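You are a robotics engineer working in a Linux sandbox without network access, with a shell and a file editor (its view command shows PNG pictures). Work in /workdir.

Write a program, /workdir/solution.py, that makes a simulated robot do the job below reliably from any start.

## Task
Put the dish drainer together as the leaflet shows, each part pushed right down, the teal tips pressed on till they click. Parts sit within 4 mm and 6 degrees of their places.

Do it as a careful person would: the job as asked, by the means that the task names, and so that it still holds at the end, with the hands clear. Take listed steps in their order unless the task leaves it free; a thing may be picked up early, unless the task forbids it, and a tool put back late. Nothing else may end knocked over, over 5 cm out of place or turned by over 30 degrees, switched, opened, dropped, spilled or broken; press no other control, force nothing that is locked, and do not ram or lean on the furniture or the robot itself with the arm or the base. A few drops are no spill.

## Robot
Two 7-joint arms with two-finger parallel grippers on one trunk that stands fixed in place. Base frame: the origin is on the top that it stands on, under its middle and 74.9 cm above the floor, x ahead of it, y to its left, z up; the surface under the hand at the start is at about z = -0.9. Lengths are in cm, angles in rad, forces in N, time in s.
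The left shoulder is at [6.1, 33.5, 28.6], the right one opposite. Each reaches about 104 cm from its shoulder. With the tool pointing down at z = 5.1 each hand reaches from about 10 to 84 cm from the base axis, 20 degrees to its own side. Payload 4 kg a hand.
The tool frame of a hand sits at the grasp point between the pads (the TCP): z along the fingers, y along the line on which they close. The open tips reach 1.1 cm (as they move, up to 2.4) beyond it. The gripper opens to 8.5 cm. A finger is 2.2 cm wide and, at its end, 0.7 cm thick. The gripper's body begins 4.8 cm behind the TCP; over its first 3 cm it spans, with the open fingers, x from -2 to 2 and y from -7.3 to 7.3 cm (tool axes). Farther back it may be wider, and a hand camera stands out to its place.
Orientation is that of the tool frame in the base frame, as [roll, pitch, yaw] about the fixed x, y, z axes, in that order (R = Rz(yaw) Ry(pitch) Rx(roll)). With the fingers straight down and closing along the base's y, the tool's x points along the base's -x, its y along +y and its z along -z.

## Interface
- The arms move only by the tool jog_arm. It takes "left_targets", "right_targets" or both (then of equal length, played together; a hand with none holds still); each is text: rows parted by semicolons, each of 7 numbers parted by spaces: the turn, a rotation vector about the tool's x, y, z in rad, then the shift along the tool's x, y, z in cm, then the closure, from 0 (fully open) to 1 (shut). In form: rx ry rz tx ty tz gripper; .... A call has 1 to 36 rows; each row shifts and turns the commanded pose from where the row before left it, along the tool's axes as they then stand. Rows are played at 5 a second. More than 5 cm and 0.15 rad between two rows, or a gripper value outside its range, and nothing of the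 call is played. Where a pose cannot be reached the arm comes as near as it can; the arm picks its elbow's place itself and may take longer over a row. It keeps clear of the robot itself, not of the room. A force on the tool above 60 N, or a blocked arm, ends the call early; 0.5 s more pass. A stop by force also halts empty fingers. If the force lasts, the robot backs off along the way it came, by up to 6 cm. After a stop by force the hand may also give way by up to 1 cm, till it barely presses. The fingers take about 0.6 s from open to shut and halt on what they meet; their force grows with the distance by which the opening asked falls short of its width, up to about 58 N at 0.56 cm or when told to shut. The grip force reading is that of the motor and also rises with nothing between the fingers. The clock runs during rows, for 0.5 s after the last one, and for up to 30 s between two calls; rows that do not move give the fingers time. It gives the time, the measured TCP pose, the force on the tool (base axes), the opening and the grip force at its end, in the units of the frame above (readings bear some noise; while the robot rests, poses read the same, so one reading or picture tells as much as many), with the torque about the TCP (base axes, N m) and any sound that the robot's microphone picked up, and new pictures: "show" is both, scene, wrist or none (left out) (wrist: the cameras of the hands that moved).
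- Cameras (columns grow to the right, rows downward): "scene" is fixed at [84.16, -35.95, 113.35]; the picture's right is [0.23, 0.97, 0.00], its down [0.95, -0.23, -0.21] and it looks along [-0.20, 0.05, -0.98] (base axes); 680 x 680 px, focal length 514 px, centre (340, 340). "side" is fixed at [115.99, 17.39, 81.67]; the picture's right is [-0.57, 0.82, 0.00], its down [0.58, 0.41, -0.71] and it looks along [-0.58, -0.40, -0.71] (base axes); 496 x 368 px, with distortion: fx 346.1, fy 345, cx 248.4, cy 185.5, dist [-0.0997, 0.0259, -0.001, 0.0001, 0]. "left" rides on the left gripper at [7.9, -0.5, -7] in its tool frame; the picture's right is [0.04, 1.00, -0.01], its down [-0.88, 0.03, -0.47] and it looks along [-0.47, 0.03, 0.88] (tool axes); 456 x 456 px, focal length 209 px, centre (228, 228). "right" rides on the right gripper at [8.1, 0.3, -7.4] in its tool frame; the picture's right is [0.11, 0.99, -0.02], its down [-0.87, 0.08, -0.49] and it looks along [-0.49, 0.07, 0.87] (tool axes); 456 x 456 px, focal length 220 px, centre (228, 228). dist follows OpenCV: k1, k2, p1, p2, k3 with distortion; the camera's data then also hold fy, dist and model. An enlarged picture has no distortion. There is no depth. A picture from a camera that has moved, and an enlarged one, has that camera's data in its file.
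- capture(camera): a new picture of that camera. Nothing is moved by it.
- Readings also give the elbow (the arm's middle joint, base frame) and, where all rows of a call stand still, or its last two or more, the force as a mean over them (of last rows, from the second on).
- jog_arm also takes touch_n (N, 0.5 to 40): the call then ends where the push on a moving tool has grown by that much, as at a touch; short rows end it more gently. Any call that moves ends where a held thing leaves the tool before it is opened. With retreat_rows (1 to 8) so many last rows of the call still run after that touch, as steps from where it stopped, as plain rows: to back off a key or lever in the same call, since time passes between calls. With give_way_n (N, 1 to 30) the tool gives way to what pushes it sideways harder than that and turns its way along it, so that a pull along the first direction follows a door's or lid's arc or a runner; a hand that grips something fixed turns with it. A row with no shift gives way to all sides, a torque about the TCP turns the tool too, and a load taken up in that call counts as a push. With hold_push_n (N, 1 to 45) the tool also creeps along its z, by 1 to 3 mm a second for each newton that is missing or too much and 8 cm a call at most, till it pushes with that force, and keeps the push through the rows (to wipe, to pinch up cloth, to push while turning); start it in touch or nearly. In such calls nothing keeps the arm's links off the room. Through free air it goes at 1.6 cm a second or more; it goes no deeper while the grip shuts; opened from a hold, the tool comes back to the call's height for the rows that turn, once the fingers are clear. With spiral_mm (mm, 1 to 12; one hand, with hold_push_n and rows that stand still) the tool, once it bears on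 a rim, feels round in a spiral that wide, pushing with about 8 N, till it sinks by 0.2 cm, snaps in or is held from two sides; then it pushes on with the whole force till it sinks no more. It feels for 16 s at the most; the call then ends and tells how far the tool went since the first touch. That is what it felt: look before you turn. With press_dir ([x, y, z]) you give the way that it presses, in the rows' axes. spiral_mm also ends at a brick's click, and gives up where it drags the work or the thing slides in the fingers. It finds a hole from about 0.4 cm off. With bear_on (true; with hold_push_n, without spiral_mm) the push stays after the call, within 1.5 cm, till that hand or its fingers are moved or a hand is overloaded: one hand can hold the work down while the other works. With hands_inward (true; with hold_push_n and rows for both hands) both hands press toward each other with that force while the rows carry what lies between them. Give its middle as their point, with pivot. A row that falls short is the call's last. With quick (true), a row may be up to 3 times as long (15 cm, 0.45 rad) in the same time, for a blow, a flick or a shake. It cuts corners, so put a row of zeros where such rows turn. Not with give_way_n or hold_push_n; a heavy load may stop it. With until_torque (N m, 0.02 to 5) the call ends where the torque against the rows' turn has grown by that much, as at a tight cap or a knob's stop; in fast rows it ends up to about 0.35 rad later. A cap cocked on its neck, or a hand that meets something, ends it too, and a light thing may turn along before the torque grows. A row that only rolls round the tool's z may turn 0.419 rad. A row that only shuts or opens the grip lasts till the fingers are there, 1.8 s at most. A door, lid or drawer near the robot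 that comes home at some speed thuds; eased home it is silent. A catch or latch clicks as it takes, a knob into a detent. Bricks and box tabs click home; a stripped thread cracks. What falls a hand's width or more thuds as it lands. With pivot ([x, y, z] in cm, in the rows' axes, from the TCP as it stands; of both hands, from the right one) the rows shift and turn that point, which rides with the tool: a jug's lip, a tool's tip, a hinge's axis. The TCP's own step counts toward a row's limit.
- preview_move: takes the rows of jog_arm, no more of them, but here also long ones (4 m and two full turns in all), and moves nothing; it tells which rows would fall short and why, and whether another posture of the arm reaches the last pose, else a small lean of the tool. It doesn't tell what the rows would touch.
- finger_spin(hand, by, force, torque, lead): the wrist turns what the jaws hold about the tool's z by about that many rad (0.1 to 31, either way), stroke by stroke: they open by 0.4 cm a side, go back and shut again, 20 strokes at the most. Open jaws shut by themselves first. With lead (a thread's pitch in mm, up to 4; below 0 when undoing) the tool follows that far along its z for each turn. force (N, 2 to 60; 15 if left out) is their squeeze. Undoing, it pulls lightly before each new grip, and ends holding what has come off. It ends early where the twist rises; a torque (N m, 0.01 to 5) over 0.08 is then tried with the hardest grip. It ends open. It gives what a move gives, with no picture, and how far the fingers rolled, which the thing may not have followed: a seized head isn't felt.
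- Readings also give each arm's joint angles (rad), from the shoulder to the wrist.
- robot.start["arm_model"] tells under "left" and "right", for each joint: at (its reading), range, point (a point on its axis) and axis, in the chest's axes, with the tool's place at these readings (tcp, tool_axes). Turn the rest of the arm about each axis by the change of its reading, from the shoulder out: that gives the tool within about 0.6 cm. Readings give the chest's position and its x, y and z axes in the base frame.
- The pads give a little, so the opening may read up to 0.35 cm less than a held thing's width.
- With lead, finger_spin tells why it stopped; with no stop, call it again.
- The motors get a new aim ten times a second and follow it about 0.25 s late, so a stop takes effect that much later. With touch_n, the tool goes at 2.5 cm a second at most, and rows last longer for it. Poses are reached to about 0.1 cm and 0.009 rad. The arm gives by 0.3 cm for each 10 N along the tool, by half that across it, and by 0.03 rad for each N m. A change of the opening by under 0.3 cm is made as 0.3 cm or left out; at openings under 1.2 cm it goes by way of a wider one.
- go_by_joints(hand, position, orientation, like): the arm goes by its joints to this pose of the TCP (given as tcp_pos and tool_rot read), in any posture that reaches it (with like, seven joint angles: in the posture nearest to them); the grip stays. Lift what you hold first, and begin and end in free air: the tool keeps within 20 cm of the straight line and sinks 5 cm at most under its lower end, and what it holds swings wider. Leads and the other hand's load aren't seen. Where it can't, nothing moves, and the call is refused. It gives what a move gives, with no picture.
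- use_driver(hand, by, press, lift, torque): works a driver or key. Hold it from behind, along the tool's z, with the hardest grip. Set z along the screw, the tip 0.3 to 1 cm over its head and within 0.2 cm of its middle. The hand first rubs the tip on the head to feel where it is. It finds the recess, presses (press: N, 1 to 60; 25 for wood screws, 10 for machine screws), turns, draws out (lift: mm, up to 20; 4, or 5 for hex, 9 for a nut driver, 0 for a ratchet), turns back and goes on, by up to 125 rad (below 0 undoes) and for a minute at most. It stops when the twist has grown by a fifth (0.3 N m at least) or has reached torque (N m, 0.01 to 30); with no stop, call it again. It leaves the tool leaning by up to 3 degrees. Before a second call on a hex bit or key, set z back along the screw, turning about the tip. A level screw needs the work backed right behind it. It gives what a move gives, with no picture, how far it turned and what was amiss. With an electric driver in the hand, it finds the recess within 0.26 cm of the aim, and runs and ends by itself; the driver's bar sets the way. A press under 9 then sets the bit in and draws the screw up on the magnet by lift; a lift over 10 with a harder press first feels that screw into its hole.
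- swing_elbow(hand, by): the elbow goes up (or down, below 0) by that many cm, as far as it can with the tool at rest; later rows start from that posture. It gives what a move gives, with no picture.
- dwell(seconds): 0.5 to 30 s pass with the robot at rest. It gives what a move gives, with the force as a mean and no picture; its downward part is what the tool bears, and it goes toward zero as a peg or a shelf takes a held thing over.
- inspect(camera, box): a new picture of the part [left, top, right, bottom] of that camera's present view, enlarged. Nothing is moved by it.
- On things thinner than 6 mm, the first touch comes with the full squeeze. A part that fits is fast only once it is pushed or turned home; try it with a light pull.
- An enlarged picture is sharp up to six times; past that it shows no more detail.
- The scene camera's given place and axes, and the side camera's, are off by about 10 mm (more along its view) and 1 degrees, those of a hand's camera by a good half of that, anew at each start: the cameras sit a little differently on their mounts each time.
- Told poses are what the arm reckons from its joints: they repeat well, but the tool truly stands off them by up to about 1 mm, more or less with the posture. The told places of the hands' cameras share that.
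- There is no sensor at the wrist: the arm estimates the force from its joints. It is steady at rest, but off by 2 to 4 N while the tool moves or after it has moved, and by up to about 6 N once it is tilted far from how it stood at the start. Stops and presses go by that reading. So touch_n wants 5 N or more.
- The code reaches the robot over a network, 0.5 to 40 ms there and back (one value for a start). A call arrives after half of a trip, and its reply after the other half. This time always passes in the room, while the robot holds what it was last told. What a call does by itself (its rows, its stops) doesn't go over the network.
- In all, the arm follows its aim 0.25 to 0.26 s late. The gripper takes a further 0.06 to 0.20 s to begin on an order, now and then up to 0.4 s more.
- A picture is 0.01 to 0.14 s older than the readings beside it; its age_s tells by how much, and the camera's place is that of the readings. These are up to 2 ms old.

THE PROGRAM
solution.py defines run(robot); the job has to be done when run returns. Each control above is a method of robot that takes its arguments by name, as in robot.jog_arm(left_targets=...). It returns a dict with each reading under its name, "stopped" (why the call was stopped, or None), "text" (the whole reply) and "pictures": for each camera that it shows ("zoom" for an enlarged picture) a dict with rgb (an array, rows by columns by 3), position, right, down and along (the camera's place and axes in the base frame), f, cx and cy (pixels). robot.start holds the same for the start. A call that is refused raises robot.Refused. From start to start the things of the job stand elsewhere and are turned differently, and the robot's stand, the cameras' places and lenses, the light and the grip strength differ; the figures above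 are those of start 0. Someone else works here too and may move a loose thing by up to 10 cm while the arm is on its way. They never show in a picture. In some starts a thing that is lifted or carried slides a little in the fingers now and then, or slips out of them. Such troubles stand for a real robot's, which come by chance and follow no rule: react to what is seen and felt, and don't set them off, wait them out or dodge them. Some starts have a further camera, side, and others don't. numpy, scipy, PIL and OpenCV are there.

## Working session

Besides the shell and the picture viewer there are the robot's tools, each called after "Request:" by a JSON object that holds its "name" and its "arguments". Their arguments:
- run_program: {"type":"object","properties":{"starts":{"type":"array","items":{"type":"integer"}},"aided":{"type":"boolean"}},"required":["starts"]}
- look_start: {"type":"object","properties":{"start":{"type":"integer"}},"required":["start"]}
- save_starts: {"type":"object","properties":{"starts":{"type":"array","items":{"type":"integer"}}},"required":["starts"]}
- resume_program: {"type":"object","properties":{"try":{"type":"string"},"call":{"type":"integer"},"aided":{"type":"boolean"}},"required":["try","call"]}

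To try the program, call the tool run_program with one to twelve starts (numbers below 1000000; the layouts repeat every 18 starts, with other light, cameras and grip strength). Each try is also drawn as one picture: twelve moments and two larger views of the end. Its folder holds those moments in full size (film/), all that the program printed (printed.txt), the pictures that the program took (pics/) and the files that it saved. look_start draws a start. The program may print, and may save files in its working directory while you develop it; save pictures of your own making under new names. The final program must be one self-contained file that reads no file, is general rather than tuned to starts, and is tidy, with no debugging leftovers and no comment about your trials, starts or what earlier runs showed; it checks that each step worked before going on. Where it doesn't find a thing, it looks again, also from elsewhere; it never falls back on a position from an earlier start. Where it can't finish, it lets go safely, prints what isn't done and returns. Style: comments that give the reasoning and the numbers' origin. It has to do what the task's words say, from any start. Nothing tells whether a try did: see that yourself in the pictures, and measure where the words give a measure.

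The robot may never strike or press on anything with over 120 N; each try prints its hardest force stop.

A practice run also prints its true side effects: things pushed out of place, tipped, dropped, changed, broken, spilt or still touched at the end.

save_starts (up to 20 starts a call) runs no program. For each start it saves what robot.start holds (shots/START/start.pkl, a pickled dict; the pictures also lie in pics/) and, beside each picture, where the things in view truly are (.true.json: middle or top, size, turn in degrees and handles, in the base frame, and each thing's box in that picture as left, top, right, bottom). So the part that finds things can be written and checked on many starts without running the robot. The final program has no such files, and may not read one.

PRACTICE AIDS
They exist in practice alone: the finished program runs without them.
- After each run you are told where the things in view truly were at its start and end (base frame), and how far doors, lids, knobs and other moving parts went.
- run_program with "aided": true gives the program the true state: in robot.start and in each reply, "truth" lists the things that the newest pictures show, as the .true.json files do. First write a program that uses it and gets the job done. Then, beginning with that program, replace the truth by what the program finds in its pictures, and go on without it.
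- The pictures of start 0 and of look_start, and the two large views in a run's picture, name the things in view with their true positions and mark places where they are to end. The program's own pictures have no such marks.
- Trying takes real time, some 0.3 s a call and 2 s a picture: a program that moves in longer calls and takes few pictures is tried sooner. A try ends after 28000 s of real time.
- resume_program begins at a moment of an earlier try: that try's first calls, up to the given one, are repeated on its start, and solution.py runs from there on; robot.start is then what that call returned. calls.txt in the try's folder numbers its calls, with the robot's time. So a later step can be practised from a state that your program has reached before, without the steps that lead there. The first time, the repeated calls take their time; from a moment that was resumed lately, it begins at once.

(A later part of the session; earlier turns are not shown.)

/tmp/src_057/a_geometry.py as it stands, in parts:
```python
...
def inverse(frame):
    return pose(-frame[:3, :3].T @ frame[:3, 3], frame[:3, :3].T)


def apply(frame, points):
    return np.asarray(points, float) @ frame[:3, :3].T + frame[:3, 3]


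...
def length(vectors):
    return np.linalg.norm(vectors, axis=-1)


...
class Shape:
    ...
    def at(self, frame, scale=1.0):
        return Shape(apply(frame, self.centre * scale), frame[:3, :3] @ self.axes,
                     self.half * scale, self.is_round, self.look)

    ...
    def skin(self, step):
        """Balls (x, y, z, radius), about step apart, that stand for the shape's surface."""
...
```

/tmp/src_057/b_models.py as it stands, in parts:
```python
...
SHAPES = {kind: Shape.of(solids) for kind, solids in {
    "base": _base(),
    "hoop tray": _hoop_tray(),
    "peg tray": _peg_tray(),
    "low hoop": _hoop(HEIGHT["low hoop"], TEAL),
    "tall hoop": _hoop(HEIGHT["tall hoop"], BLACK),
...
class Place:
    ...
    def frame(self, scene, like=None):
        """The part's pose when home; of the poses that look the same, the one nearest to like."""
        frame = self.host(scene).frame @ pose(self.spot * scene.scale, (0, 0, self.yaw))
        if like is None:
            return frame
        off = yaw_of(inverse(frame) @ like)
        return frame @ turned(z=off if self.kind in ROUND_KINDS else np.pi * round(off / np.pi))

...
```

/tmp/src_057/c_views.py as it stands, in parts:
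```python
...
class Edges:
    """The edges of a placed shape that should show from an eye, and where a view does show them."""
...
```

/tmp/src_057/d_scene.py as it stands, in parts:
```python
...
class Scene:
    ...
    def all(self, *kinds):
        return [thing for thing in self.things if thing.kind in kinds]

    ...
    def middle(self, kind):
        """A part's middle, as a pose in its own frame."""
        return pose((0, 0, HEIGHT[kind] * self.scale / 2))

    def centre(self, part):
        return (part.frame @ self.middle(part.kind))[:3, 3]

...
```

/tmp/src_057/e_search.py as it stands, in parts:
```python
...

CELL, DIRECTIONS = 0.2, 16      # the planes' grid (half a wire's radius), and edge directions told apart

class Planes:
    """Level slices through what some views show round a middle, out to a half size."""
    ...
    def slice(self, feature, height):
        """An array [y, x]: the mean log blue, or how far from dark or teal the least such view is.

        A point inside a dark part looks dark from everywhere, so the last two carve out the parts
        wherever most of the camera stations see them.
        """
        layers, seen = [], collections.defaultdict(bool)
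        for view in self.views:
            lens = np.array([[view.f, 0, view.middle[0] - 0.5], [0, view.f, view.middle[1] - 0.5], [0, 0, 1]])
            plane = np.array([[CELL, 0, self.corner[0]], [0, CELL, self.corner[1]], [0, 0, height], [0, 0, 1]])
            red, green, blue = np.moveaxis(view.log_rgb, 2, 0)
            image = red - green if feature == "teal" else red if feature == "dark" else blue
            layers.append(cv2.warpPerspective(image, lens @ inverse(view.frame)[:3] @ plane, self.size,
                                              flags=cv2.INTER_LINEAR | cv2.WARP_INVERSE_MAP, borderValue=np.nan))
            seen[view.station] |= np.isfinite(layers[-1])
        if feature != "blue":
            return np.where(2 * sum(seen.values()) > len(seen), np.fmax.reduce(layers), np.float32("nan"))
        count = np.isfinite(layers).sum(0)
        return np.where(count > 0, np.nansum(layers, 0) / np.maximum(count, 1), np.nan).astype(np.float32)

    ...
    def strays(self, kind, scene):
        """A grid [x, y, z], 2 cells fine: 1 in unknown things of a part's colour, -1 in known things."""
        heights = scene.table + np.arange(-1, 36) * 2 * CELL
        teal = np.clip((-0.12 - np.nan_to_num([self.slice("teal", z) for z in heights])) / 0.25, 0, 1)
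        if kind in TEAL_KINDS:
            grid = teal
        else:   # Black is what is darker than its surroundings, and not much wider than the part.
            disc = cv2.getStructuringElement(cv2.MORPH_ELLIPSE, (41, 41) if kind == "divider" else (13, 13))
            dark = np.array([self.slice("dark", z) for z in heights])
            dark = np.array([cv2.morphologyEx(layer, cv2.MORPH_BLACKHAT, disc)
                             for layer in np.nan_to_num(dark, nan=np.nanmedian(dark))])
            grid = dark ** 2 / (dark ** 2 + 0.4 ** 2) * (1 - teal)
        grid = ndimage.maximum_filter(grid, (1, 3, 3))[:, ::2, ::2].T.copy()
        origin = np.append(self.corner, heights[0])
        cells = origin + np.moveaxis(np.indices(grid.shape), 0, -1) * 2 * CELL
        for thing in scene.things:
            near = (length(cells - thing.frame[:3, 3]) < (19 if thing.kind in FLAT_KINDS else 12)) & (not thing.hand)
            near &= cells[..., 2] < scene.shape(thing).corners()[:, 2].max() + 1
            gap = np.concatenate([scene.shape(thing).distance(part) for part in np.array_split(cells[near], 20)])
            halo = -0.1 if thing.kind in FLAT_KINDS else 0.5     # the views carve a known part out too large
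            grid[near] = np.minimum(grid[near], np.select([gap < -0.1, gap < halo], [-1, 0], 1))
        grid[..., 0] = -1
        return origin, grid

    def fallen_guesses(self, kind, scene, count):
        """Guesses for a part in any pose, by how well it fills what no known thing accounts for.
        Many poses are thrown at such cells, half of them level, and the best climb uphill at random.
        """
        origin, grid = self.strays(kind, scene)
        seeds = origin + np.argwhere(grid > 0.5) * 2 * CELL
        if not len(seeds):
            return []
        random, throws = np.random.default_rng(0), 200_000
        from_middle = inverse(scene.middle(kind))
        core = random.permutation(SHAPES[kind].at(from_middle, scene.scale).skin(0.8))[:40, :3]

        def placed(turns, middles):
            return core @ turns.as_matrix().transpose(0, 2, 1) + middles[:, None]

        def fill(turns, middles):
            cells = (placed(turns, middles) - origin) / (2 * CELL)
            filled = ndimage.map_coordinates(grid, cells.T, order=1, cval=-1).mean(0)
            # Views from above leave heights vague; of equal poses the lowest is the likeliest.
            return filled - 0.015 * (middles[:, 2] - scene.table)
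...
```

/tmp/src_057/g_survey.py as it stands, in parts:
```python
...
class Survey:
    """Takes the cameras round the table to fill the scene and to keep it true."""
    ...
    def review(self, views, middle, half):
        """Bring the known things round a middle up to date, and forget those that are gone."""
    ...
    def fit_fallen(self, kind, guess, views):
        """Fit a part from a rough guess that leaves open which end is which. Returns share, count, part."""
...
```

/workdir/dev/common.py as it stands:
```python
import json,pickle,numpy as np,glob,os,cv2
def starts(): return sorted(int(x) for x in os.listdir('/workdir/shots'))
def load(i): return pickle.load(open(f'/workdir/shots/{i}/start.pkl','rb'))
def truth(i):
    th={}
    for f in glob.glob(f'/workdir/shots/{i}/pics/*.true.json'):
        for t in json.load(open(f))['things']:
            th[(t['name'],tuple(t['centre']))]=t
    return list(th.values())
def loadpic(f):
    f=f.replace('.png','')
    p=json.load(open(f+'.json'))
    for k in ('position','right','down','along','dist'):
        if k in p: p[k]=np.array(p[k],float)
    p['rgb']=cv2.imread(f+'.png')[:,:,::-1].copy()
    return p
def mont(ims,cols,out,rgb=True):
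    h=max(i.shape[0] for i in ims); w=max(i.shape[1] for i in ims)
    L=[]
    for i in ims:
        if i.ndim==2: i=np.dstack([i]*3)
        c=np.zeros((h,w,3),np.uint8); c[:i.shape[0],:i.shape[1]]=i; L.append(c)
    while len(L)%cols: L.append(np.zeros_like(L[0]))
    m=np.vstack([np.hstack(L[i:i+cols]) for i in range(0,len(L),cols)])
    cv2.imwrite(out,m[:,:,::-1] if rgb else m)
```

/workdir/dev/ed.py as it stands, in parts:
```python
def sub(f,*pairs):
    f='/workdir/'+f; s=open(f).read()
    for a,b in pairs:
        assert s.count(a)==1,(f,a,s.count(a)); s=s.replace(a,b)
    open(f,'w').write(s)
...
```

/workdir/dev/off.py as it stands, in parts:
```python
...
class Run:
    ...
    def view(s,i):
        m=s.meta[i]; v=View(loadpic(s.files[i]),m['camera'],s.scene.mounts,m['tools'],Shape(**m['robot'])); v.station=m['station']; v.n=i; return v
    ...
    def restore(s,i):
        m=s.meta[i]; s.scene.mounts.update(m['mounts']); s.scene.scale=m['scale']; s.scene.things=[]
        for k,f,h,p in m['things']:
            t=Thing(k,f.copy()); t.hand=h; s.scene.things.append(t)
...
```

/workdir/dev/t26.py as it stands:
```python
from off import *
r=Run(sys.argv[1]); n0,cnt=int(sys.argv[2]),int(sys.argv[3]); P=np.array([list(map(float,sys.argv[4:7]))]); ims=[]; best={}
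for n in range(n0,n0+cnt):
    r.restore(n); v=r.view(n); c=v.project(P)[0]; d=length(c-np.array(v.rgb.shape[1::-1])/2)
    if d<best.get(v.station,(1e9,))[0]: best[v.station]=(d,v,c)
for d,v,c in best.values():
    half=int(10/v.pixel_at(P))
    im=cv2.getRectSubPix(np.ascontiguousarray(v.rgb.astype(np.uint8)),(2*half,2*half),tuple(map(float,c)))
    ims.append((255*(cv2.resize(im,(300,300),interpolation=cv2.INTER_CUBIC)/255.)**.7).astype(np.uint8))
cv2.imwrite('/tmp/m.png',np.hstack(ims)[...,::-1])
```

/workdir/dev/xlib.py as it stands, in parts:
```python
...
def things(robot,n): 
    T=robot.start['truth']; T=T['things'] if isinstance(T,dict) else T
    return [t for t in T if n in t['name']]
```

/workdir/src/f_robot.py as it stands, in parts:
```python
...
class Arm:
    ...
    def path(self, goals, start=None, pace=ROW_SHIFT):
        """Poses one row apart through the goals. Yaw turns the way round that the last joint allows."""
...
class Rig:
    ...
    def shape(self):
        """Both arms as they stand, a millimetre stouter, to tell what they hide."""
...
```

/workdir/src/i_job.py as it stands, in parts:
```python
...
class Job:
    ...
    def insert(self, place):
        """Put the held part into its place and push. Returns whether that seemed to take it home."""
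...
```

View /tmp/m.png

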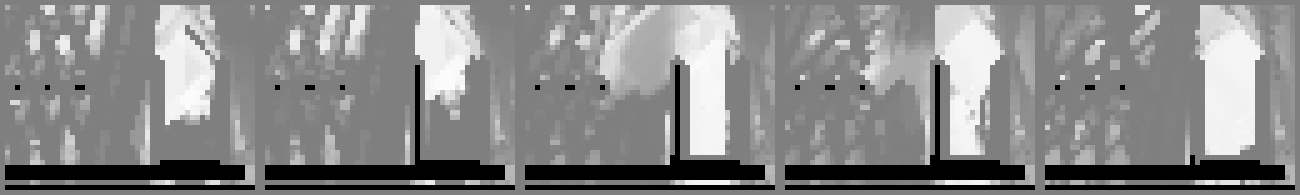

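```bash
cd /workdir/dev; python3 t26.py 057_start104 182 20 52.1 11.5 8; grep -n "SEARCH\|DROPPED" ../runs/057_start104/dev.txt | cut -c1-120 | head -12; grep -l "DROPPED" ../runs/*/dev.txt | wc -l; for f in ../runs/*/dev.txt; do grep -H "FOUND divider" $f | cut -c1-150; done | head -30
```

```text
28: 134.7 #96 SEARCH [54.27, 37.737] 50 20
44: 166.7 #122 SEARCH [64.314, -23.55] 70 20
162: 502.0 #377   DROPPED at [52.03 15.91 22.18]
163: 527.3 #404 SEARCH [52.037, 15.987] 182 20
175: 573.3 #429 SEARCH [55.147, 6.361] 202 20
187: 624.1 #455 SEARCH [45.515, -0.924] 222 20
199: 673.5 #481 SEARCH [54.391, 37.815] 242 20
211: 706.9 #506 SEARCH [78.037, 15.987] 262 20
223: 738.0 #531 SEARCH [65.037, 38.503] 282 20
235: 769.0 #556 SEARCH [39.037, 38.503] 302 20
247: 798.6 #581 SEARCH [26.037, 15.987] 322 20
259: 826.1 #606 SEARCH [35.156, 9.05] 342 20
28
../runs/015_start7/dev.txt: 542.6 #432   FOUND divider 0.87 596 [65.981 10.564  2.141] up [-0.006 -0.978 -0.207]
../runs/015_start7/dev.txt: 894.7 #691   FOUND divider 0.71 85 [73.623 25.281  8.341] up [-0.192 -0.549 -0.813]
../runs/015_start7/dev.txt: 944.5 #724   FOUND divider 0.87 484 [64.876  9.666  2.005] up [-0.006  0.981 -0.194]
../runs/023_start43/dev.txt: 919.2 #651   FOUND divider 0.65 575 [ 30.321 -18.867   1.451] up [ 0.995  0.096 -0.027]
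../runs/023_start43/dev.txt:1384.8 #925   FOUND divider 0.51 710 [ 30.326 -19.852  -0.097] up [ 0.   -0.02  1.  ]
../runs/023_start43/dev.txt:1793.6 #1169   FOUND divider 0.54 305 [ 27.517 -29.859   1.335] up [-0.725  0.688  0.038]
../runs/023_start43/dev.txt:2213.2 #1429   FOUND divider 0.57 576 [ 12.308 -38.036   0.977] up [ 0.845 -0.533 -0.037]
../runs/023_start43/dev.txt:2536.6 #1637   FOUND divider 0.54 802 [ 30.138 -20.574  -0.034] up [-0.001  0.019  1.   ]
../runs/023_start43/dev.txt:2952.4 #1907   FOUND divider 0.55 324 [ 31.275 -14.605   1.753] up [0.996 0.06  0.059]
../runs/023_start43/dev.txt:3763.3 #2411   FOUND divider 0.56 853 [ 26.448 -18.02   -0.027] up [0.    0.117 0.993]
../runs/023_start43/dev.txt:4083.4 #2606   FOUND divider 0.62 157 [ 31.756 -23.942  -0.06 ] up [0.   0.01 1.  ]
../runs/023_start43/dev.txt:4447.5 #2838   FOUND divider 0.54 738 [ 33.291 -10.658   6.634] up [-0.884 -0.186 -0.43 ]
../runs/023_start43/dev.txt:4883.0 #3103   FOUND divider 0.56 745 [ 27.406 -27.668   1.938] up [-0.903  0.429  0.016]
../runs/029_start43/dev.txt: 683.4 #160   FOUND divider 0.98 584 [ 20.756 -69.557  -0.458] up [ 0.001 -1.    -0.001]
../runs/029_start43/dev.txt:1238.5 #525   FOUND divider 0.66 606 [ 30.384 -17.951   1.825] up [0.994 0.112 0.009]
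../runs/029_start43/dev.txt:1582.9 #727   FOUND divider 0.74 155 [ 38.59  -32.03    0.696] up [ 0.835 -0.548 -0.047]
../runs/029_start43/dev.txt:1759.6 #833   FOUND divider 0.68 430 [ 57.618 -50.427  -0.103] up [-0.013  0.152  0.988]
../runs/031_start43/dev.txt:1012.1 #354   FOUND divider 0.56 756 [ 26.794 -13.497   1.834] up [-0.905  0.288  0.315]
../runs/031_start43/dev.txt:1357.6 #546   FOUND divider 0.67 195 [ 32.185 -24.013  -0.194] up [0.    0.003 1.   ]
../runs/031_start43/dev.txt:1727.4 #778   FOUND divider 0.51 483 [ 29.47  -19.773   1.7  ] up [ 0.942 -0.33  -0.055]
../runs/031_start43/dev.txt:2147.7 #1039   FOUND divider 0.6 524 [33.382 -4.041  1.018] up [ 0.988 -0.147  0.043]
../runs/031_start43/dev.txt:2479.9 #1239   FOUND divider 0.78 417 [39.923 -8.548  8.518] up [0.025 0.1   0.995]
../runs/031_start43/dev.txt:2973.9 #1605   FOUND divider 0.97 772 [ 41.549 -10.087  -0.409] up [ 0. -1.  0.]
../runs/033_start53/dev.txt: 120.6 #93   FOUND divider 0.81 582 [67.187 34.083  0.123] up [0.01  0.118 0.993]
../runs/044_start77/dev.txt: 759.9 #586   FOUND divider 0.8 689 [56.436 25.929  0.474] up [0.293 0.953 0.081]
../runs/044_start77/dev.txt: 894.9 #676   FOUND divider 0.97 886 [36.277 49.381 -0.624] up [-0.  1. -0.]
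../runs/044_start77/dev.txt: 955.5 #718   FOUND divider 0.95 890 [36.105 49.397 -0.687] up [ 0.003 -1.    -0.012]
../runs/057_start92/dev.txt: 136.1 #97   FOUND divider 0.71 404 [59.872 38.218 -0.266] up [-0.    -0.001  1.   ]
```

View /tmp/m.png

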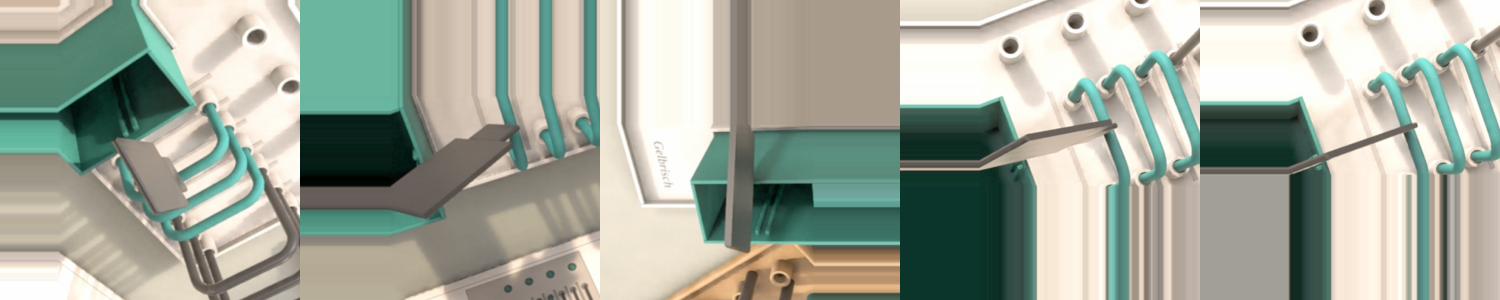

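```bash
cd /workdir/dev; cat > t29.py <<'EOF'
from off import *
r=Run('057_start104')
for n0,mid in ((182,(52.037,15.987)),(202,(55.147,6.361)),(222,(45.515,-0.924))):
    mid=np.array([*mid,0])
    r.restore(n0+19); sc=r.scene; views=[r.view(i) for i in range(n0,n0+20)]
    views=sum([views[i:i+4] for i in range(16,-1,-4)],[])
    for i in range(0,20,4):
        for v in views[i:i+4]: v.shift=views[i].shift
    class R: scene=sc
    sv=Survey(R); sv.review(views,mid,15); pl=Planes(views,mid,21)
    o,grid0=pl.strays('divider',sc)
    cells = o + np.moveaxis(np.indices(grid0.shape), 0, -1) * 2 * CELL
    h=sc.all('holder')[0]; loc=apply(inverse(h.frame),cells.reshape(-1,3)).reshape(cells.shape)
    keep=(cells[...,2]>sc.table+4)&~(abs(loc[...,:2])<[2.8,4.5]).all(-1)
    for name,g in (('sqrt',np.where(grid0>0,np.sqrt(abs(grid0))*keep,grid0)),('plain',np.minimum(grid0,keep))):
        pl.strays=lambda *a:(o,g)
        G=pl.fallen_guesses('divider',sc,10)
        for i,q in enumerate(G):
            c=(q@sc.middle('divider'))[:3,3]
            if length(c-[52.1,11.5,10.5])<5:
                t=time.time(); f=sv.fit_fallen('divider',q,views); print(n0,name,i,c,q[2,:3],'->',round(f[0],2),f[1],sc.centre(f[2]),f[2].frame[2,:3],'%.1f'%(time.time()-t))
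EOF
python3 t29.py 2>&1 | grep -v tray | cut -c1-180
```

```text
   guesses divider [0.78 0.77 0.77 0.77 0.76 0.75 0.75 0.75 0.74 0.73]
   guesses divider [0.65 0.65 0.65 0.65 0.64 0.63 0.62 0.62 0.6  0.6 ]
   guesses divider [0.75 0.74 0.74 0.74 0.73 0.73 0.73 0.72 0.72 0.72]
   guesses divider [0.63 0.61 0.61 0.6  0.6  0.59 0.59 0.59 0.59 0.59]
202 plain 0 [50.861 12.553  8.321] [ 0.158 -0.002  0.987] -> 0.21 455 [51.051 12.804  7.948] [ 0.16  -0.049  0.986] 0.7
202 plain 1 [49.484 12.572  8.415] [0.13  0.001 0.991] -> 0.32 493 [49.871 12.903  8.749] [ 0.236  0.024 -0.971] 0.7
202 plain 2 [50.937 12.552  8.34 ] [-0.101  0.006 -0.995] -> 0.21 526 [51.082 12.707  8.365] [-0.172 -0.026 -0.985] 0.8
202 plain 3 [50.858 12.561  7.842] [ 0.62   0.005 -0.784] -> 0.17 521 [50.494 12.792  7.089] [ 0.594 -0.089 -0.799] 0.7
   guesses divider [0.76 0.75 0.74 0.74 0.74 0.74 0.74 0.74 0.71 0.7 ]
   guesses divider [0.65 0.63 0.63 0.62 0.62 0.6  0.59 0.58 0.58 0.58]
222 plain 2 [53.438 12.314  8.185] [-0.303  0.026 -0.953] -> 0.27 343 [54.211 12.643  8.44 ] [-0.233  0.108 -0.967] 0.6
222 plain 5 [53.071 12.083  9.434] [-0.46  -0.004 -0.888] -> 0.23 433 [52.913 12.511  9.311] [-0.455  0.055 -0.889] 0.7
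222 plain 7 [53.481 12.212  8.864] [-0.596 -0.056  0.801] -> 0.24 408 [53.658 12.521  9.404] [-0.587  0.028 -0.809] 0.6
```

```bash
cd /workdir/dev; for r in 015_start7 029_start43 031_start43 044_start77 033_start53; do echo $r; grep -n "SEARCH\|DROPPED\|FOUND divider" ../runs/$r/dev.txt | grep -B2 "FOUND divider 0.[89]" | cut -c1-130; ls ../runs/$r/pics | wc -l; done; ls ../runs | grep -c .; ls ../runs | grep "start43"; grep -h -A3 DROPPED ../runs/023_start43/dev.txt | cut -c1-120 | head -5; df -h /workdir | tail -1
```

```text
015_start7
117: 423.2 #364 SEARCH [41.275, -6.238] 169 20
148: 542.6 #432 SEARCH [65.384, 10.295] 202 20
152: 542.6 #432   FOUND divider 0.87 596 [65.981 10.564  2.141] up [-0.006 -0.978 -0.207]
--
267: 894.7 #691   FOUND divider 0.71 85 [73.623 25.281  8.341] up [-0.192 -0.549 -0.813]
275: 944.5 #724 SEARCH [76.345, 26.258] 408 20
279: 944.5 #724   FOUND divider 0.87 484 [64.876  9.666  2.005] up [-0.006  0.981 -0.194]
2536
029_start43
33: 665.6 #134   DROPPED at [ 33.93 -59.06  39.57]
34: 683.4 #160 SEARCH [33.947, -59.001] 77 20
37: 683.4 #160   FOUND divider 0.98 584 [ 20.756 -69.557  -0.458] up [ 0.001 -1.    -0.001]
1186
031_start43
805:2951.9 #1578   DROPPED at [ 41.82 -10.41  12.38]
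806:2973.9 #1605 SEARCH [41.87, -10.417] 1164 20
812:2973.9 #1605   FOUND divider 0.97 772 [ 41.549 -10.087  -0.409] up [ 0. -1.  0.]
3150
044_start77
262: 739.3 #560   DROPPED at [55.32 20.8  22.68]
263: 759.9 #586 SEARCH [55.35, 20.856] 259 20
266: 759.9 #586   FOUND divider 0.8 689 [56.436 25.929  0.474] up [0.293 0.953 0.081]
--
295: 873.3 #648   DROPPED at [44.16 41.46 12.37]
296: 894.9 #676 SEARCH [40.126, 45.474] 304 20
299: 894.9 #676   FOUND divider 0.97 886 [36.277 49.381 -0.624] up [-0.  1. -0.]
317: 934.7 #690   DROPPED at [43.92 41.54 10.65]
318: 955.5 #718 SEARCH [39.842, 45.656] 326 20
321: 955.5 #718   FOUND divider 0.95 890 [36.105 49.397 -0.687] up [ 0.003 -1.    -0.012]
986
033_start53
26: 120.6 #93 SEARCH [63.032, 27.406] 50 20
33: 120.6 #93   FOUND divider 0.81 582 [67.187 34.083  0.123] up [0.01  0.118 0.993]
3010
136
023_start43
029_start43
031_start43
032_start43
 476.3 #371   DROPPED at [39.57 -8.45 21.94]
 498.0 #397 SEARCH [39.594, -8.348] 183 20
 498.0 #397    guesses divider [0.8  0.8  0.8  0.8  0.66 0.65 0.64 0.64 0.63 0.63]
 498.0 #397    fallen divider 0.46 528 [ 25.478 -17.693   3.447] up [-0.835 -0.519 -0.183] overlap 0.00 gap 1.60
/dev/vda        252G   18G   64G  22% /
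```

```bash
cd /workdir/dev; grep -n "SEARCH\|DROPPED\|divider" ../runs/032_start43/dev.txt | grep -v "fallen\|guesses\|sight" | cut -c1-130 | head -20; grep -n "SEARCH\|DROPPED\|divider" ../runs/029_start43/dev.txt | grep -v "fallen\|guesses\|sight" | cut -c1-130 | head -8; grep -h "SEARCH" ../runs/023_start43/dev.txt | head -6; python3 t26.py 023_start43 183 20 39.6 -8.4 6; for f in ../runs/*/dev.txt; do grep -A2 DROPPED $f | grep -B1 "guesses divider" | grep SEARCH | sed "s|^|$f |" | cut -c1-120; done
```

```text
1:   0.0 #0 TROUBLE no divider was found that can be taken
2: 513.3 #25 SEARCH [40.405, -18.175] 0 20
3: 513.3 #25   confirm divider 0.89 760 [39.351 -8.301  8.308] up [0.001 0.022 1.   ]
5: 513.3 #25 === TAMP 7 divider right
7: 533.7 #32   CHECK 0.90 0 [0.005 0.073 7.223] tilt 0.024 divider base [ 40.433 -18.171  -0.548]
27: 587.0 #62   CHECK 0.71 0 [-0.002  0.092  0.036] tilt 0.016 divider base [ 40.43  -18.191  -0.534]
217:1110.6 #477   CHECK 0.68 0 [-0.025  0.025  0.08 ] tilt 0.009 divider base [ 40.377 -18.141  -0.57 ]
1:   0.0 #0 TROUBLE no divider was found that can be taken
2: 513.3 #25 SEARCH [40.405, -18.175] 0 20
3: 513.3 #25   confirm divider 0.98 769 [39.375 -8.331  8.264] up [0.    0.019 1.   ]
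5: 513.3 #25 === PLAN 7 divider right cost 0.1 at [39.375 -8.331  8.264] lean 0.02 0.00 open 2.0 [0.    0.    1.037]
12: 569.5 #69 SEARCH [39.753, -8.472] 26 20
22: 634.6 #115 SEARCH [22.0, -66.159] 51 20
24: 634.6 #115 === PLAN 7 divider right cost 0.5 at [ 18.022 -66.347   0.317] lean 0.01 0.01 open 2.0 [0.    0.    1.937]
33: 665.6 #134   DROPPED at [ 33.93 -59.06  39.57]
 131.0 #95 SEARCH [57.065, 6.722] 50 20
 155.1 #121 SEARCH [46.822, -54.896] 70 20
 498.0 #397 SEARCH [39.594, -8.348] 183 20
 542.3 #422 SEARCH [40.45, -18.202] 203 20
 591.7 #448 SEARCH [57.046, 6.76] 223 20
 641.1 #474 SEARCH [65.594, -8.348] 243 20
../runs/023_start43/dev.txt  498.0 #397 SEARCH [39.594, -8.348] 183 20
../runs/029_start43/dev.txt  683.4 #160 SEARCH [33.947, -59.001] 77 20
../runs/031_start43/dev.txt 2225.4 #1084 SEARCH [32.474, -8.956] 787 20
../runs/044_start77/dev.txt  759.9 #586 SEARCH [55.35, 20.856] 259 20
../runs/044_start77/dev.txt  894.9 #676 SEARCH [40.126, 45.474] 304 20
../runs/044_start77/dev.txt  955.5 #718 SEARCH [39.842, 45.656] 326 20
../runs/057_start104/dev.txt  527.3 #404 SEARCH [52.037, 15.987] 182 20
```

View /tmp/m.png

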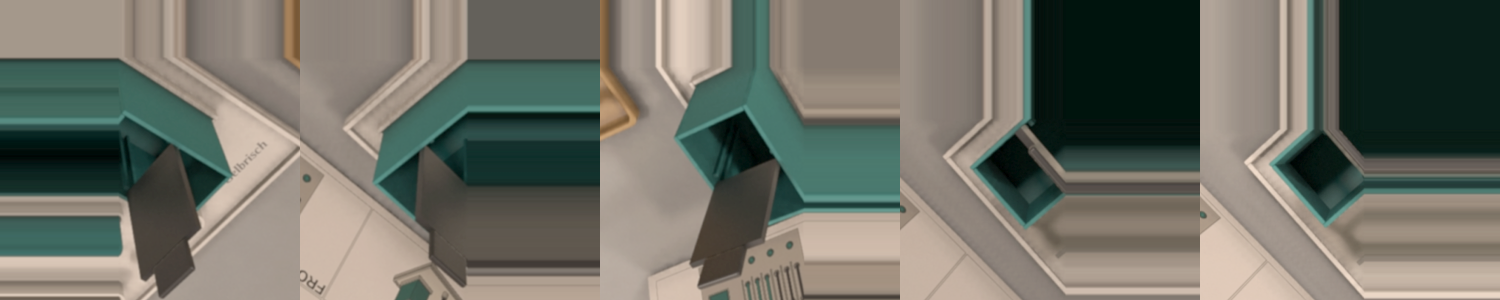

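```bash
cd /workdir/dev; grep -n "def skin" -A22 ../src/a_geometry.py; sed -n 1,50p ../src/c_views.py; cp -r ../src /tmp/src_060
cat > /tmp/e2.py <<'EOF'
import sys; sys.path.insert(0,'/workdir/dev')
from ed import *
sub('src/e_search.py',
('''        """An array [y, x]: the mean log blue, or how far from dark or teal the least such view is.
''','''        """An array [y, x]: the mean log blue, or edge; or how far from dark or teal the least such view is.
'''),
('''        if feature != "blue":
            return''','''        if feature == "edge":
            steps = np.array([cv2.morphologyEx(layer, cv2.MORPH_GRADIENT, np.ones((3, 3))) for layer in layers])
            layers = steps ** 2 / (steps ** 2 + EDGE0 ** 2) + 0 * np.array(layers)
        elif feature != "blue":
            return'''),
('''        else:   # Black is what is darker than its surroundings, and not much wider than the part.
            disc = cv2.getStructuringElement(cv2.MORPH_ELLIPSE, (41, 41) if kind == "divider" else (13, 13))
''','''        elif kind == "divider":     # its broad faces look like shadows, or glint; but its rim is an edge in any view
            grid = np.clip(2 * np.nan_to_num([self.slice("edge", z) for z in heights]) - EDGE1, 0, 1)
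        else:   # Black is what is darker than its surroundings, and not much wider than the part.
            disc = cv2.getStructuringElement(cv2.MORPH_ELLIPSE, (13, 13))
'''),
('''        core = random.permutation(SHAPES[kind].at(from_middle, scene.scale).skin(0.8))[:40, :3]
''','''        shape = SHAPES[kind].at(from_middle, scene.scale)
        rim = Edges(shape, [], np.array([0, 500, 0]), 0.8).place * [1, 0, 1]
        core = random.permutation(rim if kind == "divider" else shape.skin(0.8))[:40, :3]
'''),
('CELL, DIRECTIONS =','EDGE0,EDGE1=0.25,0.8\nCELL, DIRECTIONS ='))
EOF
python3 /tmp/e2.py
cat > t30.py <<'EOF'
from off import *
C=[('057_start104',182,(52.037,15.987),(52.1,11.5,10.5)),('057_start104',202,(55.147,6.361),(52.1,11.5,10.5)),('057_start104',222,(45.515,-0.924),(52.1,11.5,10.5)),
('015_start7',202,(65.384,10.295),None),('015_start7',408,(76.345,26.258),None),('029_start43',77,(33.947,-59.001),None),('031_start43',1164,(41.87,-10.417),None),
('044_start77',259,(55.35,20.856),None),('044_start77',304,(40.126,45.474),None),('033_start53',50,(63.032,27.406),None),('023_start43',183,(39.594,-8.348),(39.4,-8.3,13.5))]
for a in sys.argv[1:]: exec(a)
for name,n0,mid,true in C:
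    r=Run(name); mid=np.array([*mid,0]); sc=r.scene
    if true is None:
        r.restore(n0+20); true=sc.centre(sc.all('divider')[0]); sc.things.remove(sc.all('divider')[0])
    else: r.restore(n0+19)
    views=[r.view(i) for i in range(n0,n0+20)]
    views=sum([views[i:i+4] for i in range(16,-1,-4)],[])
    for i in range(0,20,4):
        for v in views[i:i+4]: v.shift=views[i].shift
    class R: scene=sc
    D=lambda *a: None
    sv=Survey(R); sv.review(views,mid,15); pl=Planes(views,mid,21); D=print
    print(name,n0,np.round(true,1)); G=pl.fallen_guesses('divider',sc,10)
    for i,q in enumerate(G):
        c=(q@sc.middle('divider'))[:3,3]
        if length(c-true)<4:
            f=sv.fit_fallen('divider',q,views); print('     ',i,c.round(1),q[2,:3].round(1),'->',round(f[0],2),f[1],sc.centre(f[2]).round(1),f[2].frame[2,:3].round(2))
EOF
python3 t30.py 2>&1 | cut -c1-150
```

```text
162:    def skin(self, step):
163-        """Balls (x, y, z, radius), about step apart, that stand for the shape's surface."""
164-        balls = []
165-        for i in np.nonzero(self.look != HOLE)[0]:
166-            half = self.half[i]
167-            slender = self.is_round[i] and half[0] < half[2] + 0.1
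168-            radius = half[0] if slender else min(half.min(), step / 2)
169-            inner = np.maximum(half - radius, 0)
170-            grid = np.array(list(itertools.product(
171-                *(np.linspace(-h, h, 1 + int(np.ceil(2 * h / step))) for h in inner))))
172-            grid = grid[(abs(grid) >= inner - 1e-9).any(1)]
173-            if self.is_round[i]:    # squares become circles
174-                grid[:, :2] *= (abs(grid[:, :2]).max(1) / (length(grid[:, :2]) + 1e-9))[:, None]
175-            balls.append(np.c_[grid @ self.axes[i].T + self.centre[i], np.full(len(grid), radius)])
176-        return np.concatenate(balls)
177-
178-
179-def _spread(half, step):
180-    count = max(1, int(2 * half / step))
181-    return ((np.arange(count) + 0.5) / count * 2 - 1)[:, None] * half
182-
183-
184-def _box_edges(eye, half, step):


# --------------------------------------------------------------------------
# Pictures, and fitting a shape to the edges in them.
# --------------------------------------------------------------------------

class View:
    """A picture with its camera.

    mounts maps each camera to the correction of its told pose. All views share it, so a
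    better calibration also improves the pictures taken before.
    """

    def __init__(self, picture, camera, mounts, tools, robot):
        self.rgb = cv2.GaussianBlur(np.asarray(picture["rgb"], np.float32), (0, 0), 0.8)
        self.grain = np.median(abs(self.rgb[:, 3:] - self.rgb[:, :-3]))     # most of a picture is plain
        axes = np.array([picture["right"], picture["down"], picture["along"]], float).T
        self.told = pose(picture["position"], Rotation.from_matrix(axes).as_matrix())
        self.f, self.middle = picture["f"], np.array([picture["cx"], picture["cy"]], float)
        self.camera, self.mounts = camera, mounts
        self.tools, self.robot = tools, robot   # the tools' poses and the robot's shape at that time
        self.station = None     # pictures taken from one spot share it, and a small shift of their own
        self.shift = np.eye(4)

    @property
    def frame(self):
        return self.told @ self.mounts[self.camera] @ self.shift

    @property
    def eye(self):
        return self.frame[:3, 3]

    def project(self, points):
        """Array coordinates (column, row) of points; a pixel's middle is at +0.5."""
        local = apply(inverse(self.frame), points)
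        return local[..., :2] / np.maximum(local[..., 2:], 1e-3) * self.f + self.middle - 0.5

    def rays(self, pixels):
        flat = (pixels + 0.5 - self.middle) / self.f
        return unit(np.c_[flat, np.ones(len(flat))] @ self.frame[:3, :3].T)

    def pixel_at(self, points):
        """What a pixel spans at these points, in cm."""
        return np.median(length(points - self.eye)) / self.f

    def holds(self, pixels, margin=0):
        return ((pixels >= margin) & (pixels <= np.array(self.rgb.shape[1::-1]) - 1 - margin)).all(-1)

    def sample(self, pixels):
        """The colours at a 2-D array of pixels."""
/workdir/src/e_search.py:41: RuntimeWarning: invalid value encountered in divide
  layers = steps ** 2 / (steps ** 2 + EDGE0 ** 2) + 0 * np.array(layers)
057_start104 182 [52.1 11.5 10.5]
   guesses divider [0.84 0.84 0.83 0.82 0.82 0.82 0.81 0.8  0.79 0.79]
057_start104 202 [52.1 11.5 10.5]
   guesses divider [0.9  0.9  0.9  0.89 0.8  0.8  0.77 0.75 0.75 0.74]
057_start104 222 [52.1 11.5 10.5]
   guesses divider [0.88 0.88 0.87 0.87 0.81 0.8  0.8  0.79 0.79 0.79]
015_start7 202 [61.2 11.6  1.1]
   guesses divider [0.81 0.79 0.79 0.79 0.78 0.78 0.77 0.77 0.76 0.76]
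015_start7 408 [60.1 10.8  1. ]
   guesses divider [0.79 0.75 0.75 0.74 0.71 0.68 0.66 0.65 0.63 0.63]
      0 [60.3 10.9  1.4] [-0.  -1.  -0.2] -> 0.86 481 [60.1 10.8  1. ] [ 0.01 -0.98 -0.19]
      3 [60.7 10.6  1. ] [-0.2 -1.  -0. ] -> 0.86 481 [60.1 10.8  1. ] [ 0.01 -0.98 -0.19]
      6 [61.7 10.5  1.4] [0.  1.  0.2] -> 0.71 504 [60.8 10.7  1.1] [-0.01 -0.98 -0.2 ]
029_start43 77 [ 17.2 -66.1  -0.5]
   guesses divider [0.74 0.66 0.65 0.64 0.62 0.6  0.58 0.58 0.57 0.55]
      0 [ 17.2 -66.1  -0.5] [ 0.  1. -0.] -> 0.92 495 [ 17.2 -66.1  -0.5] [ 0.  1. -0.]
      6 [ 18.5 -67.4  -0.5] [ 0. -1.  0.] -> 0.64 521 [ 18.7 -67.6  -0.5] [ 0.   -1.   -0.01]
   tray peg tray 0 0 [ 46.241 -52.833] -3.1
   tray peg tray 0.08 3162 [31.444  6.832] -0.07
031_start43 1164 [38.8 -5.9 -0.4]
   guesses divider [0.86 0.86 0.86 0.85 0.85 0.82 0.75 0.74 0.74 0.74]
      2 [38.8 -5.9 -0.4] [-0.  1. -0.] -> 0.86 876 [38.8 -5.9 -0.4] [-0.  1.  0.]
044_start77 259 [51.3 26.5  1. ]
   guesses divider [0.77 0.75 0.75 0.73 0.72 0.71 0.7  0.69 0.68 0.67]
      1 [51.3 26.5  1.1] [0.3 0.9 0.1] -> 0.81 695 [51.3 26.4  0.9] [0.29 0.95 0.08]
044_start77 304 [40.  45.7 -0.6]
   guesses divider [0.91 0.81 0.81 0.77 0.77 0.71 0.71 0.71 0.69 0.68]
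      0 [39.9 45.7 -0.8] [-0. -1. -0.] -> 0.97 884 [40.  45.7 -0.6] [ 0. -1. -0.]
      5 [38.5 47.1 -0.6] [ 0.1  1.  -0. ] -> 0.73 900 [38.4 47.3 -0.6] [0. 1. 0.]
      6 [39.8 45.9 -0.7] [-0.  1. -0.] -> 0.97 884 [40.  45.7 -0.6] [ 0. -1. -0.]
   tray hoop tray 0 0 [63.087 26.953] -1.24
   tray hoop tray 0 0 [61.487 27.753] -2.83
033_start53 50 [67.8 34.2  5.5]
   guesses divider [0.82 0.71 0.69 0.69 0.68 0.67 0.66 0.66 0.66 0.66]
      0 [67.8 34.1  5.8] [-0.  -0.1  1. ] -> 0.83 574 [67.8 34.2  5.5] [ 0.   -0.11  0.99]
      3 [68.1 34.4  6. ] [ 0. -0.  1.] -> 0.83 578 [67.8 34.2  5.5] [-0.    0.12  0.99]
023_start43 183 [39.4 -8.3 13.5]
   guesses divider [0.87 0.87 0.85 0.85 0.82 0.78 0.77 0.76 0.76 0.76]
```

```bash
cd /workdir/dev; cat > /tmp/e3.py <<'EOF'
import sys; sys.path.insert(0,'/workdir/dev')
from ed import *
sub('src/e_search.py',
('''            steps = np.array([cv2.morphologyEx(layer, cv2.MORPH_GRADIENT, np.ones((3, 3))) for layer in layers])
            layers = steps ** 2 / (steps ** 2 + EDGE0 ** 2) + 0 * np.array(layers)
        elif feature != "blue":
''','''            pass
        elif feature != "blue":
'''),
('''            layers.append(cv2.warpPerspective''','''            if feature == "edge":
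                if not hasattr(view, "lone_edges"):
                    size = ndimage.gaussian_gradient_magnitude(red, 1)**2 + ndimage.gaussian_gradient_magnitude(blue, 1)**2
                    clear = cv2.dilate(size / (size + EDGE0 ** 2), cv2.getStructuringElement(cv2.MORPH_ELLIPSE, (EDGE3, EDGE3)))
                    view.lone_edges = clear - ndimage.minimum_filter(cv2.blur(clear, (EDGE2, EDGE2)), EDGE2 + EDGE3 + 4)
                image = view.lone_edges
            layers.append(cv2.warpPerspective'''),
('EDGE0,EDGE1=0.25,0.8','EDGE0,EDGE1,EDGE2,EDGE3=0.05,0.6,21,7'))
EOF
python3 /tmp/e3.py; (python3 t30.py 2>&1 | grep -v tray | cut -c1-130 > /tmp/o1 &  python3 t30.py EDGE2=35 2>&1 | grep -v tray | cut -c1-130 > /tmp/o2; wait); cat /tmp/o1; echo; cat /tmp/o2
```

```text
  return ufunc.reduce(obj, axis, dtype, out, **passkwargs)
/workdir/src/e_search.py:116: RuntimeWarning: overflow encountered in multiply
  grid = np.clip(2 * np.nan_to_num([self.slice("edge", z) for z in heights]) - EDGE1, 0, 1)
057_start104 182 [52.1 11.5 10.5]
   guesses divider [0.91 0.88 0.84 0.83 0.79 0.79 0.79 0.78 0.77 0.76]
057_start104 202 [52.1 11.5 10.5]
   guesses divider [0.91 0.86 0.82 0.81 0.8  0.8  0.8  0.77 0.77 0.76]
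057_start104 222 [52.1 11.5 10.5]
   guesses divider [0.85 0.81 0.73 0.73 0.73 0.71 0.71 0.71 0.7  0.7 ]
015_start7 202 [61.2 11.6  1.1]
   guesses divider [0.97 0.85 0.85 0.84 0.82 0.82 0.82 0.81 0.81 0.81]
      0 [61.3 11.6  1.1] [ 0.   1.  -0.2] -> 0.87 594 [61.2 11.6  1.1] [ 0.01  0.98 -0.21]
015_start7 408 [60.1 10.8  1. ]
   guesses divider [0.97 0.89 0.87 0.84 0.79 0.75 0.75 0.72 0.72 0.72]
      0 [60.3 10.8  1.3] [ 0.   1.  -0.2] -> 0.87 482 [60.1 10.8  1. ] [-0.01  0.98 -0.19]
      1 [60.7 10.6  1. ] [ 0.2  1.  -0. ] -> 0.87 482 [60.1 10.8  1. ] [-0.    0.98 -0.19]
      2 [61.6 10.6  1.6] [0.  1.  0.2] -> 0.71 504 [60.8 10.7  1.1] [-0.01 -0.98 -0.2 ]
      3 [60.3 11.3  1.9] [-0.1  1.   0. ] -> 0.87 482 [60.1 10.8  1. ] [-0.01  0.98 -0.19]
029_start43 77 [ 17.2 -66.1  -0.5]
   guesses divider [0.93 0.76 0.74 0.73 0.73 0.73 0.73 0.71 0.71 0.7 ]
      0 [ 17.1 -66.   -0.3] [-0. -1.  0.] -> 0.93 494 [ 17.2 -66.1  -0.5] [-0. -1. -0.]
      1 [ 18.5 -67.4  -0.3] [-0.  1.  0.] -> 0.64 523 [ 18.7 -67.6  -0.5] [-0.    1.   -0.01]
      4 [ 17.5 -66.4  -0.2] [-0. -1. -0.] -> 0.92 495 [ 17.2 -66.1  -0.5] [ 0.  1. -0.]
031_start43 1164 [38.8 -5.9 -0.4]
   guesses divider [0.98 0.9  0.88 0.85 0.83 0.81 0.81 0.8  0.8  0.77]
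      0 [38.8 -5.9 -0.4] [ 0.1 -1.   0. ] -> 0.86 876 [38.8 -5.9 -0.4] [ 0. -1.  0.]
      3 [39.  -6.   0.2] [-0.3 -1.  -0.1] -> 0.86 876 [38.8 -5.9 -0.4] [ 0. -1.  0.]
      7 [39.  -6.1 -0.3] [-0. -1.  0.] -> 0.86 876 [38.8 -5.9 -0.4] [-0.  1.  0.]
      8 [39.9 -7.5 -0.3] [-0.  -1.  -0.1] -> 0.55 890 [40.  -7.8 -0.4] [-0. -1.  0.]
044_start77 259 [51.3 26.5  1. ]
   guesses divider [0.96 0.81 0.8  0.77 0.74 0.72 0.72 0.71 0.7  0.69]
      0 [51.3 26.5  1.2] [0.3 1.  0.1] -> 0.81 695 [51.3 26.4  0.9] [0.29 0.95 0.08]
      1 [51.5 26.6  1.2] [-0.3  1.  -0.1] -> 0.81 692 [51.3 26.4  0.9] [-0.29 -0.95  0.08]
      2 [53.3 26.2  1. ] [-0.3  1.  -0.1] -> 0.56 726 [53.5 26.2  0.8] [-0.29  0.95 -0.08]
      3 [51.3 26.4  0.9] [-0.1  1.  -0.1] -> 0.81 692 [51.3 26.4  0.9] [-0.29 -0.95  0.08]
044_start77 304 [40.  45.7 -0.6]
   guesses divider [1.   0.84 0.81 0.76 0.74 0.73 0.71 0.7  0.7  0.7 ]
      0 [39.9 45.7 -0.7] [ 0. -1. -0.] -> 0.97 884 [40.  45.7 -0.6] [ 0. -1. -0.]
      1 [38.5 47.2 -0.6] [0. 1. 0.] -> 0.73 900 [38.4 47.3 -0.6] [0. 1. 0.]
      2 [39.5 45.8 -0.8] [ 0. -1. -0.] -> 0.97 886 [40.  45.7 -0.6] [-0.  1. -0.]
      3 [39.4 46.1 -0. ] [ 0.  -1.   0.1] -> 0.97 884 [40.  45.7 -0.6] [ 0. -1. -0.]
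033_start53 50 [67.8 34.2  5.5]
   guesses divider [0.81 0.69 0.67 0.67 0.66 0.66 0.66 0.65 0.65 0.64]
      0 [67.8 34.1  5.8] [0.  0.1 1. ] -> 0.83 577 [67.8 34.2  5.5] [0.   0.12 0.99]
      7 [69.8 35.   2.1] [ 0.2 -1.   0.1] -> 0.43 624 [69.8 34.7  0.9] [ 0.01 -1.    0.01]
      9 [71.2 34.2  3.5] [-0.8  0.5 -0.1] -> 0.45 654 [71.1 34.1  3.2] [-0.87 -0.49  0.01]
023_start43 183 [39.4 -8.3 13.5]
   guesses divider [0.84 0.81 0.8  0.76 0.75 0.74 0.74 0.73 0.73 0.73]

  return ufunc.reduce(obj, axis, dtype, out, **passkwargs)
/workdir/src/e_search.py:116: RuntimeWarning: overflow encountered in multiply
  grid = np.clip(2 * np.nan_to_num([self.slice("edge", z) for z in heights]) - EDGE1, 0, 1)
057_start104 182 [52.1 11.5 10.5]
   guesses divider [0.91 0.88 0.84 0.83 0.79 0.79 0.79 0.78 0.77 0.76]
057_start104 202 [52.1 11.5 10.5]
   guesses divider [0.91 0.86 0.82 0.81 0.8  0.8  0.8  0.77 0.77 0.76]
057_start104 222 [52.1 11.5 10.5]
   guesses divider [0.85 0.81 0.73 0.73 0.73 0.71 0.71 0.71 0.7  0.7 ]
015_start7 202 [61.2 11.6  1.1]
   guesses divider [0.97 0.85 0.85 0.84 0.82 0.82 0.82 0.81 0.81 0.81]
      0 [61.3 11.6  1.1] [ 0.   1.  -0.2] -> 0.87 594 [61.2 11.6  1.1] [ 0.01  0.98 -0.21]
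015_start7 408 [60.1 10.8  1. ]
   guesses divider [0.97 0.89 0.87 0.84 0.79 0.75 0.75 0.72 0.72 0.72]
      0 [60.3 10.8  1.3] [ 0.   1.  -0.2] -> 0.87 482 [60.1 10.8  1. ] [-0.01  0.98 -0.19]
      1 [60.7 10.6  1. ] [ 0.2  1.  -0. ] -> 0.87 482 [60.1 10.8  1. ] [-0.    0.98 -0.19]
      2 [61.6 10.6  1.6] [0.  1.  0.2] -> 0.71 504 [60.8 10.7  1.1] [-0.01 -0.98 -0.2 ]
      3 [60.3 11.3  1.9] [-0.1  1.   0. ] -> 0.87 482 [60.1 10.8  1. ] [-0.01  0.98 -0.19]
029_start43 77 [ 17.2 -66.1  -0.5]
   guesses divider [0.93 0.76 0.74 0.73 0.73 0.73 0.73 0.71 0.71 0.7 ]
      0 [ 17.1 -66.   -0.3] [-0. -1.  0.] -> 0.93 494 [ 17.2 -66.1  -0.5] [-0. -1. -0.]
      1 [ 18.5 -67.4  -0.3] [-0.  1.  0.] -> 0.64 523 [ 18.7 -67.6  -0.5] [-0.    1.   -0.01]
      4 [ 17.5 -66.4  -0.2] [-0. -1. -0.] -> 0.92 495 [ 17.2 -66.1  -0.5] [ 0.  1. -0.]
031_start43 1164 [38.8 -5.9 -0.4]
   guesses divider [0.98 0.9  0.88 0.85 0.83 0.81 0.81 0.8  0.8  0.77]
      0 [38.8 -5.9 -0.4] [ 0.1 -1.   0. ] -> 0.86 876 [38.8 -5.9 -0.4] [ 0. -1.  0.]
      3 [39.  -6.   0.2] [-0.3 -1.  -0.1] -> 0.86 876 [38.8 -5.9 -0.4] [ 0. -1.  0.]
      7 [39.  -6.1 -0.3] [-0. -1.  0.] -> 0.86 876 [38.8 -5.9 -0.4] [-0.  1.  0.]
      8 [39.9 -7.5 -0.3] [-0.  -1.  -0.1] -> 0.55 890 [40.  -7.8 -0.4] [-0. -1.  0.]
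044_start77 259 [51.3 26.5  1. ]
   guesses divider [0.96 0.81 0.8  0.77 0.74 0.72 0.72 0.71 0.7  0.69]
      0 [51.3 26.5  1.2] [0.3 1.  0.1] -> 0.81 695 [51.3 26.4  0.9] [0.29 0.95 0.08]
      1 [51.5 26.6  1.2] [-0.3  1.  -0.1] -> 0.81 692 [51.3 26.4  0.9] [-0.29 -0.95  0.08]
      2 [53.3 26.2  1. ] [-0.3  1.  -0.1] -> 0.56 726 [53.5 26.2  0.8] [-0.29  0.95 -0.08]
      3 [51.3 26.4  0.9] [-0.1  1.  -0.1] -> 0.81 692 [51.3 26.4  0.9] [-0.29 -0.95  0.08]
044_start77 304 [40.  45.7 -0.6]
   guesses divider [1.   0.84 0.81 0.76 0.74 0.73 0.71 0.7  0.7  0.7 ]
      0 [39.9 45.7 -0.7] [ 0. -1. -0.] -> 0.97 884 [40.  45.7 -0.6] [ 0. -1. -0.]
      1 [38.5 47.2 -0.6] [0. 1. 0.] -> 0.73 900 [38.4 47.3 -0.6] [0. 1. 0.]
      2 [39.5 45.8 -0.8] [ 0. -1. -0.] -> 0.97 886 [40.  45.7 -0.6] [-0.  1. -0.]
      3 [39.4 46.1 -0. ] [ 0.  -1.   0.1] -> 0.97 884 [40.  45.7 -0.6] [ 0. -1. -0.]
033_start53 50 [67.8 34.2  5.5]
   guesses divider [0.81 0.69 0.67 0.67 0.66 0.66 0.66 0.65 0.65 0.64]
      0 [67.8 34.1  5.8] [0.  0.1 1. ] -> 0.83 577 [67.8 34.2  5.5] [0.   0.12 0.99]
      7 [69.8 35.   2.1] [ 0.2 -1.   0.1] -> 0.43 624 [69.8 34.7  0.9] [ 0.01 -1.    0.01]
      9 [71.2 34.2  3.5] [-0.8  0.5 -0.1] -> 0.45 654 [71.1 34.1  3.2] [-0.87 -0.49  0.01]
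023_start43 183 [39.4 -8.3 13.5]
   guesses divider [0.84 0.81 0.8  0.76 0.75 0.74 0.74 0.73 0.73 0.73]
```

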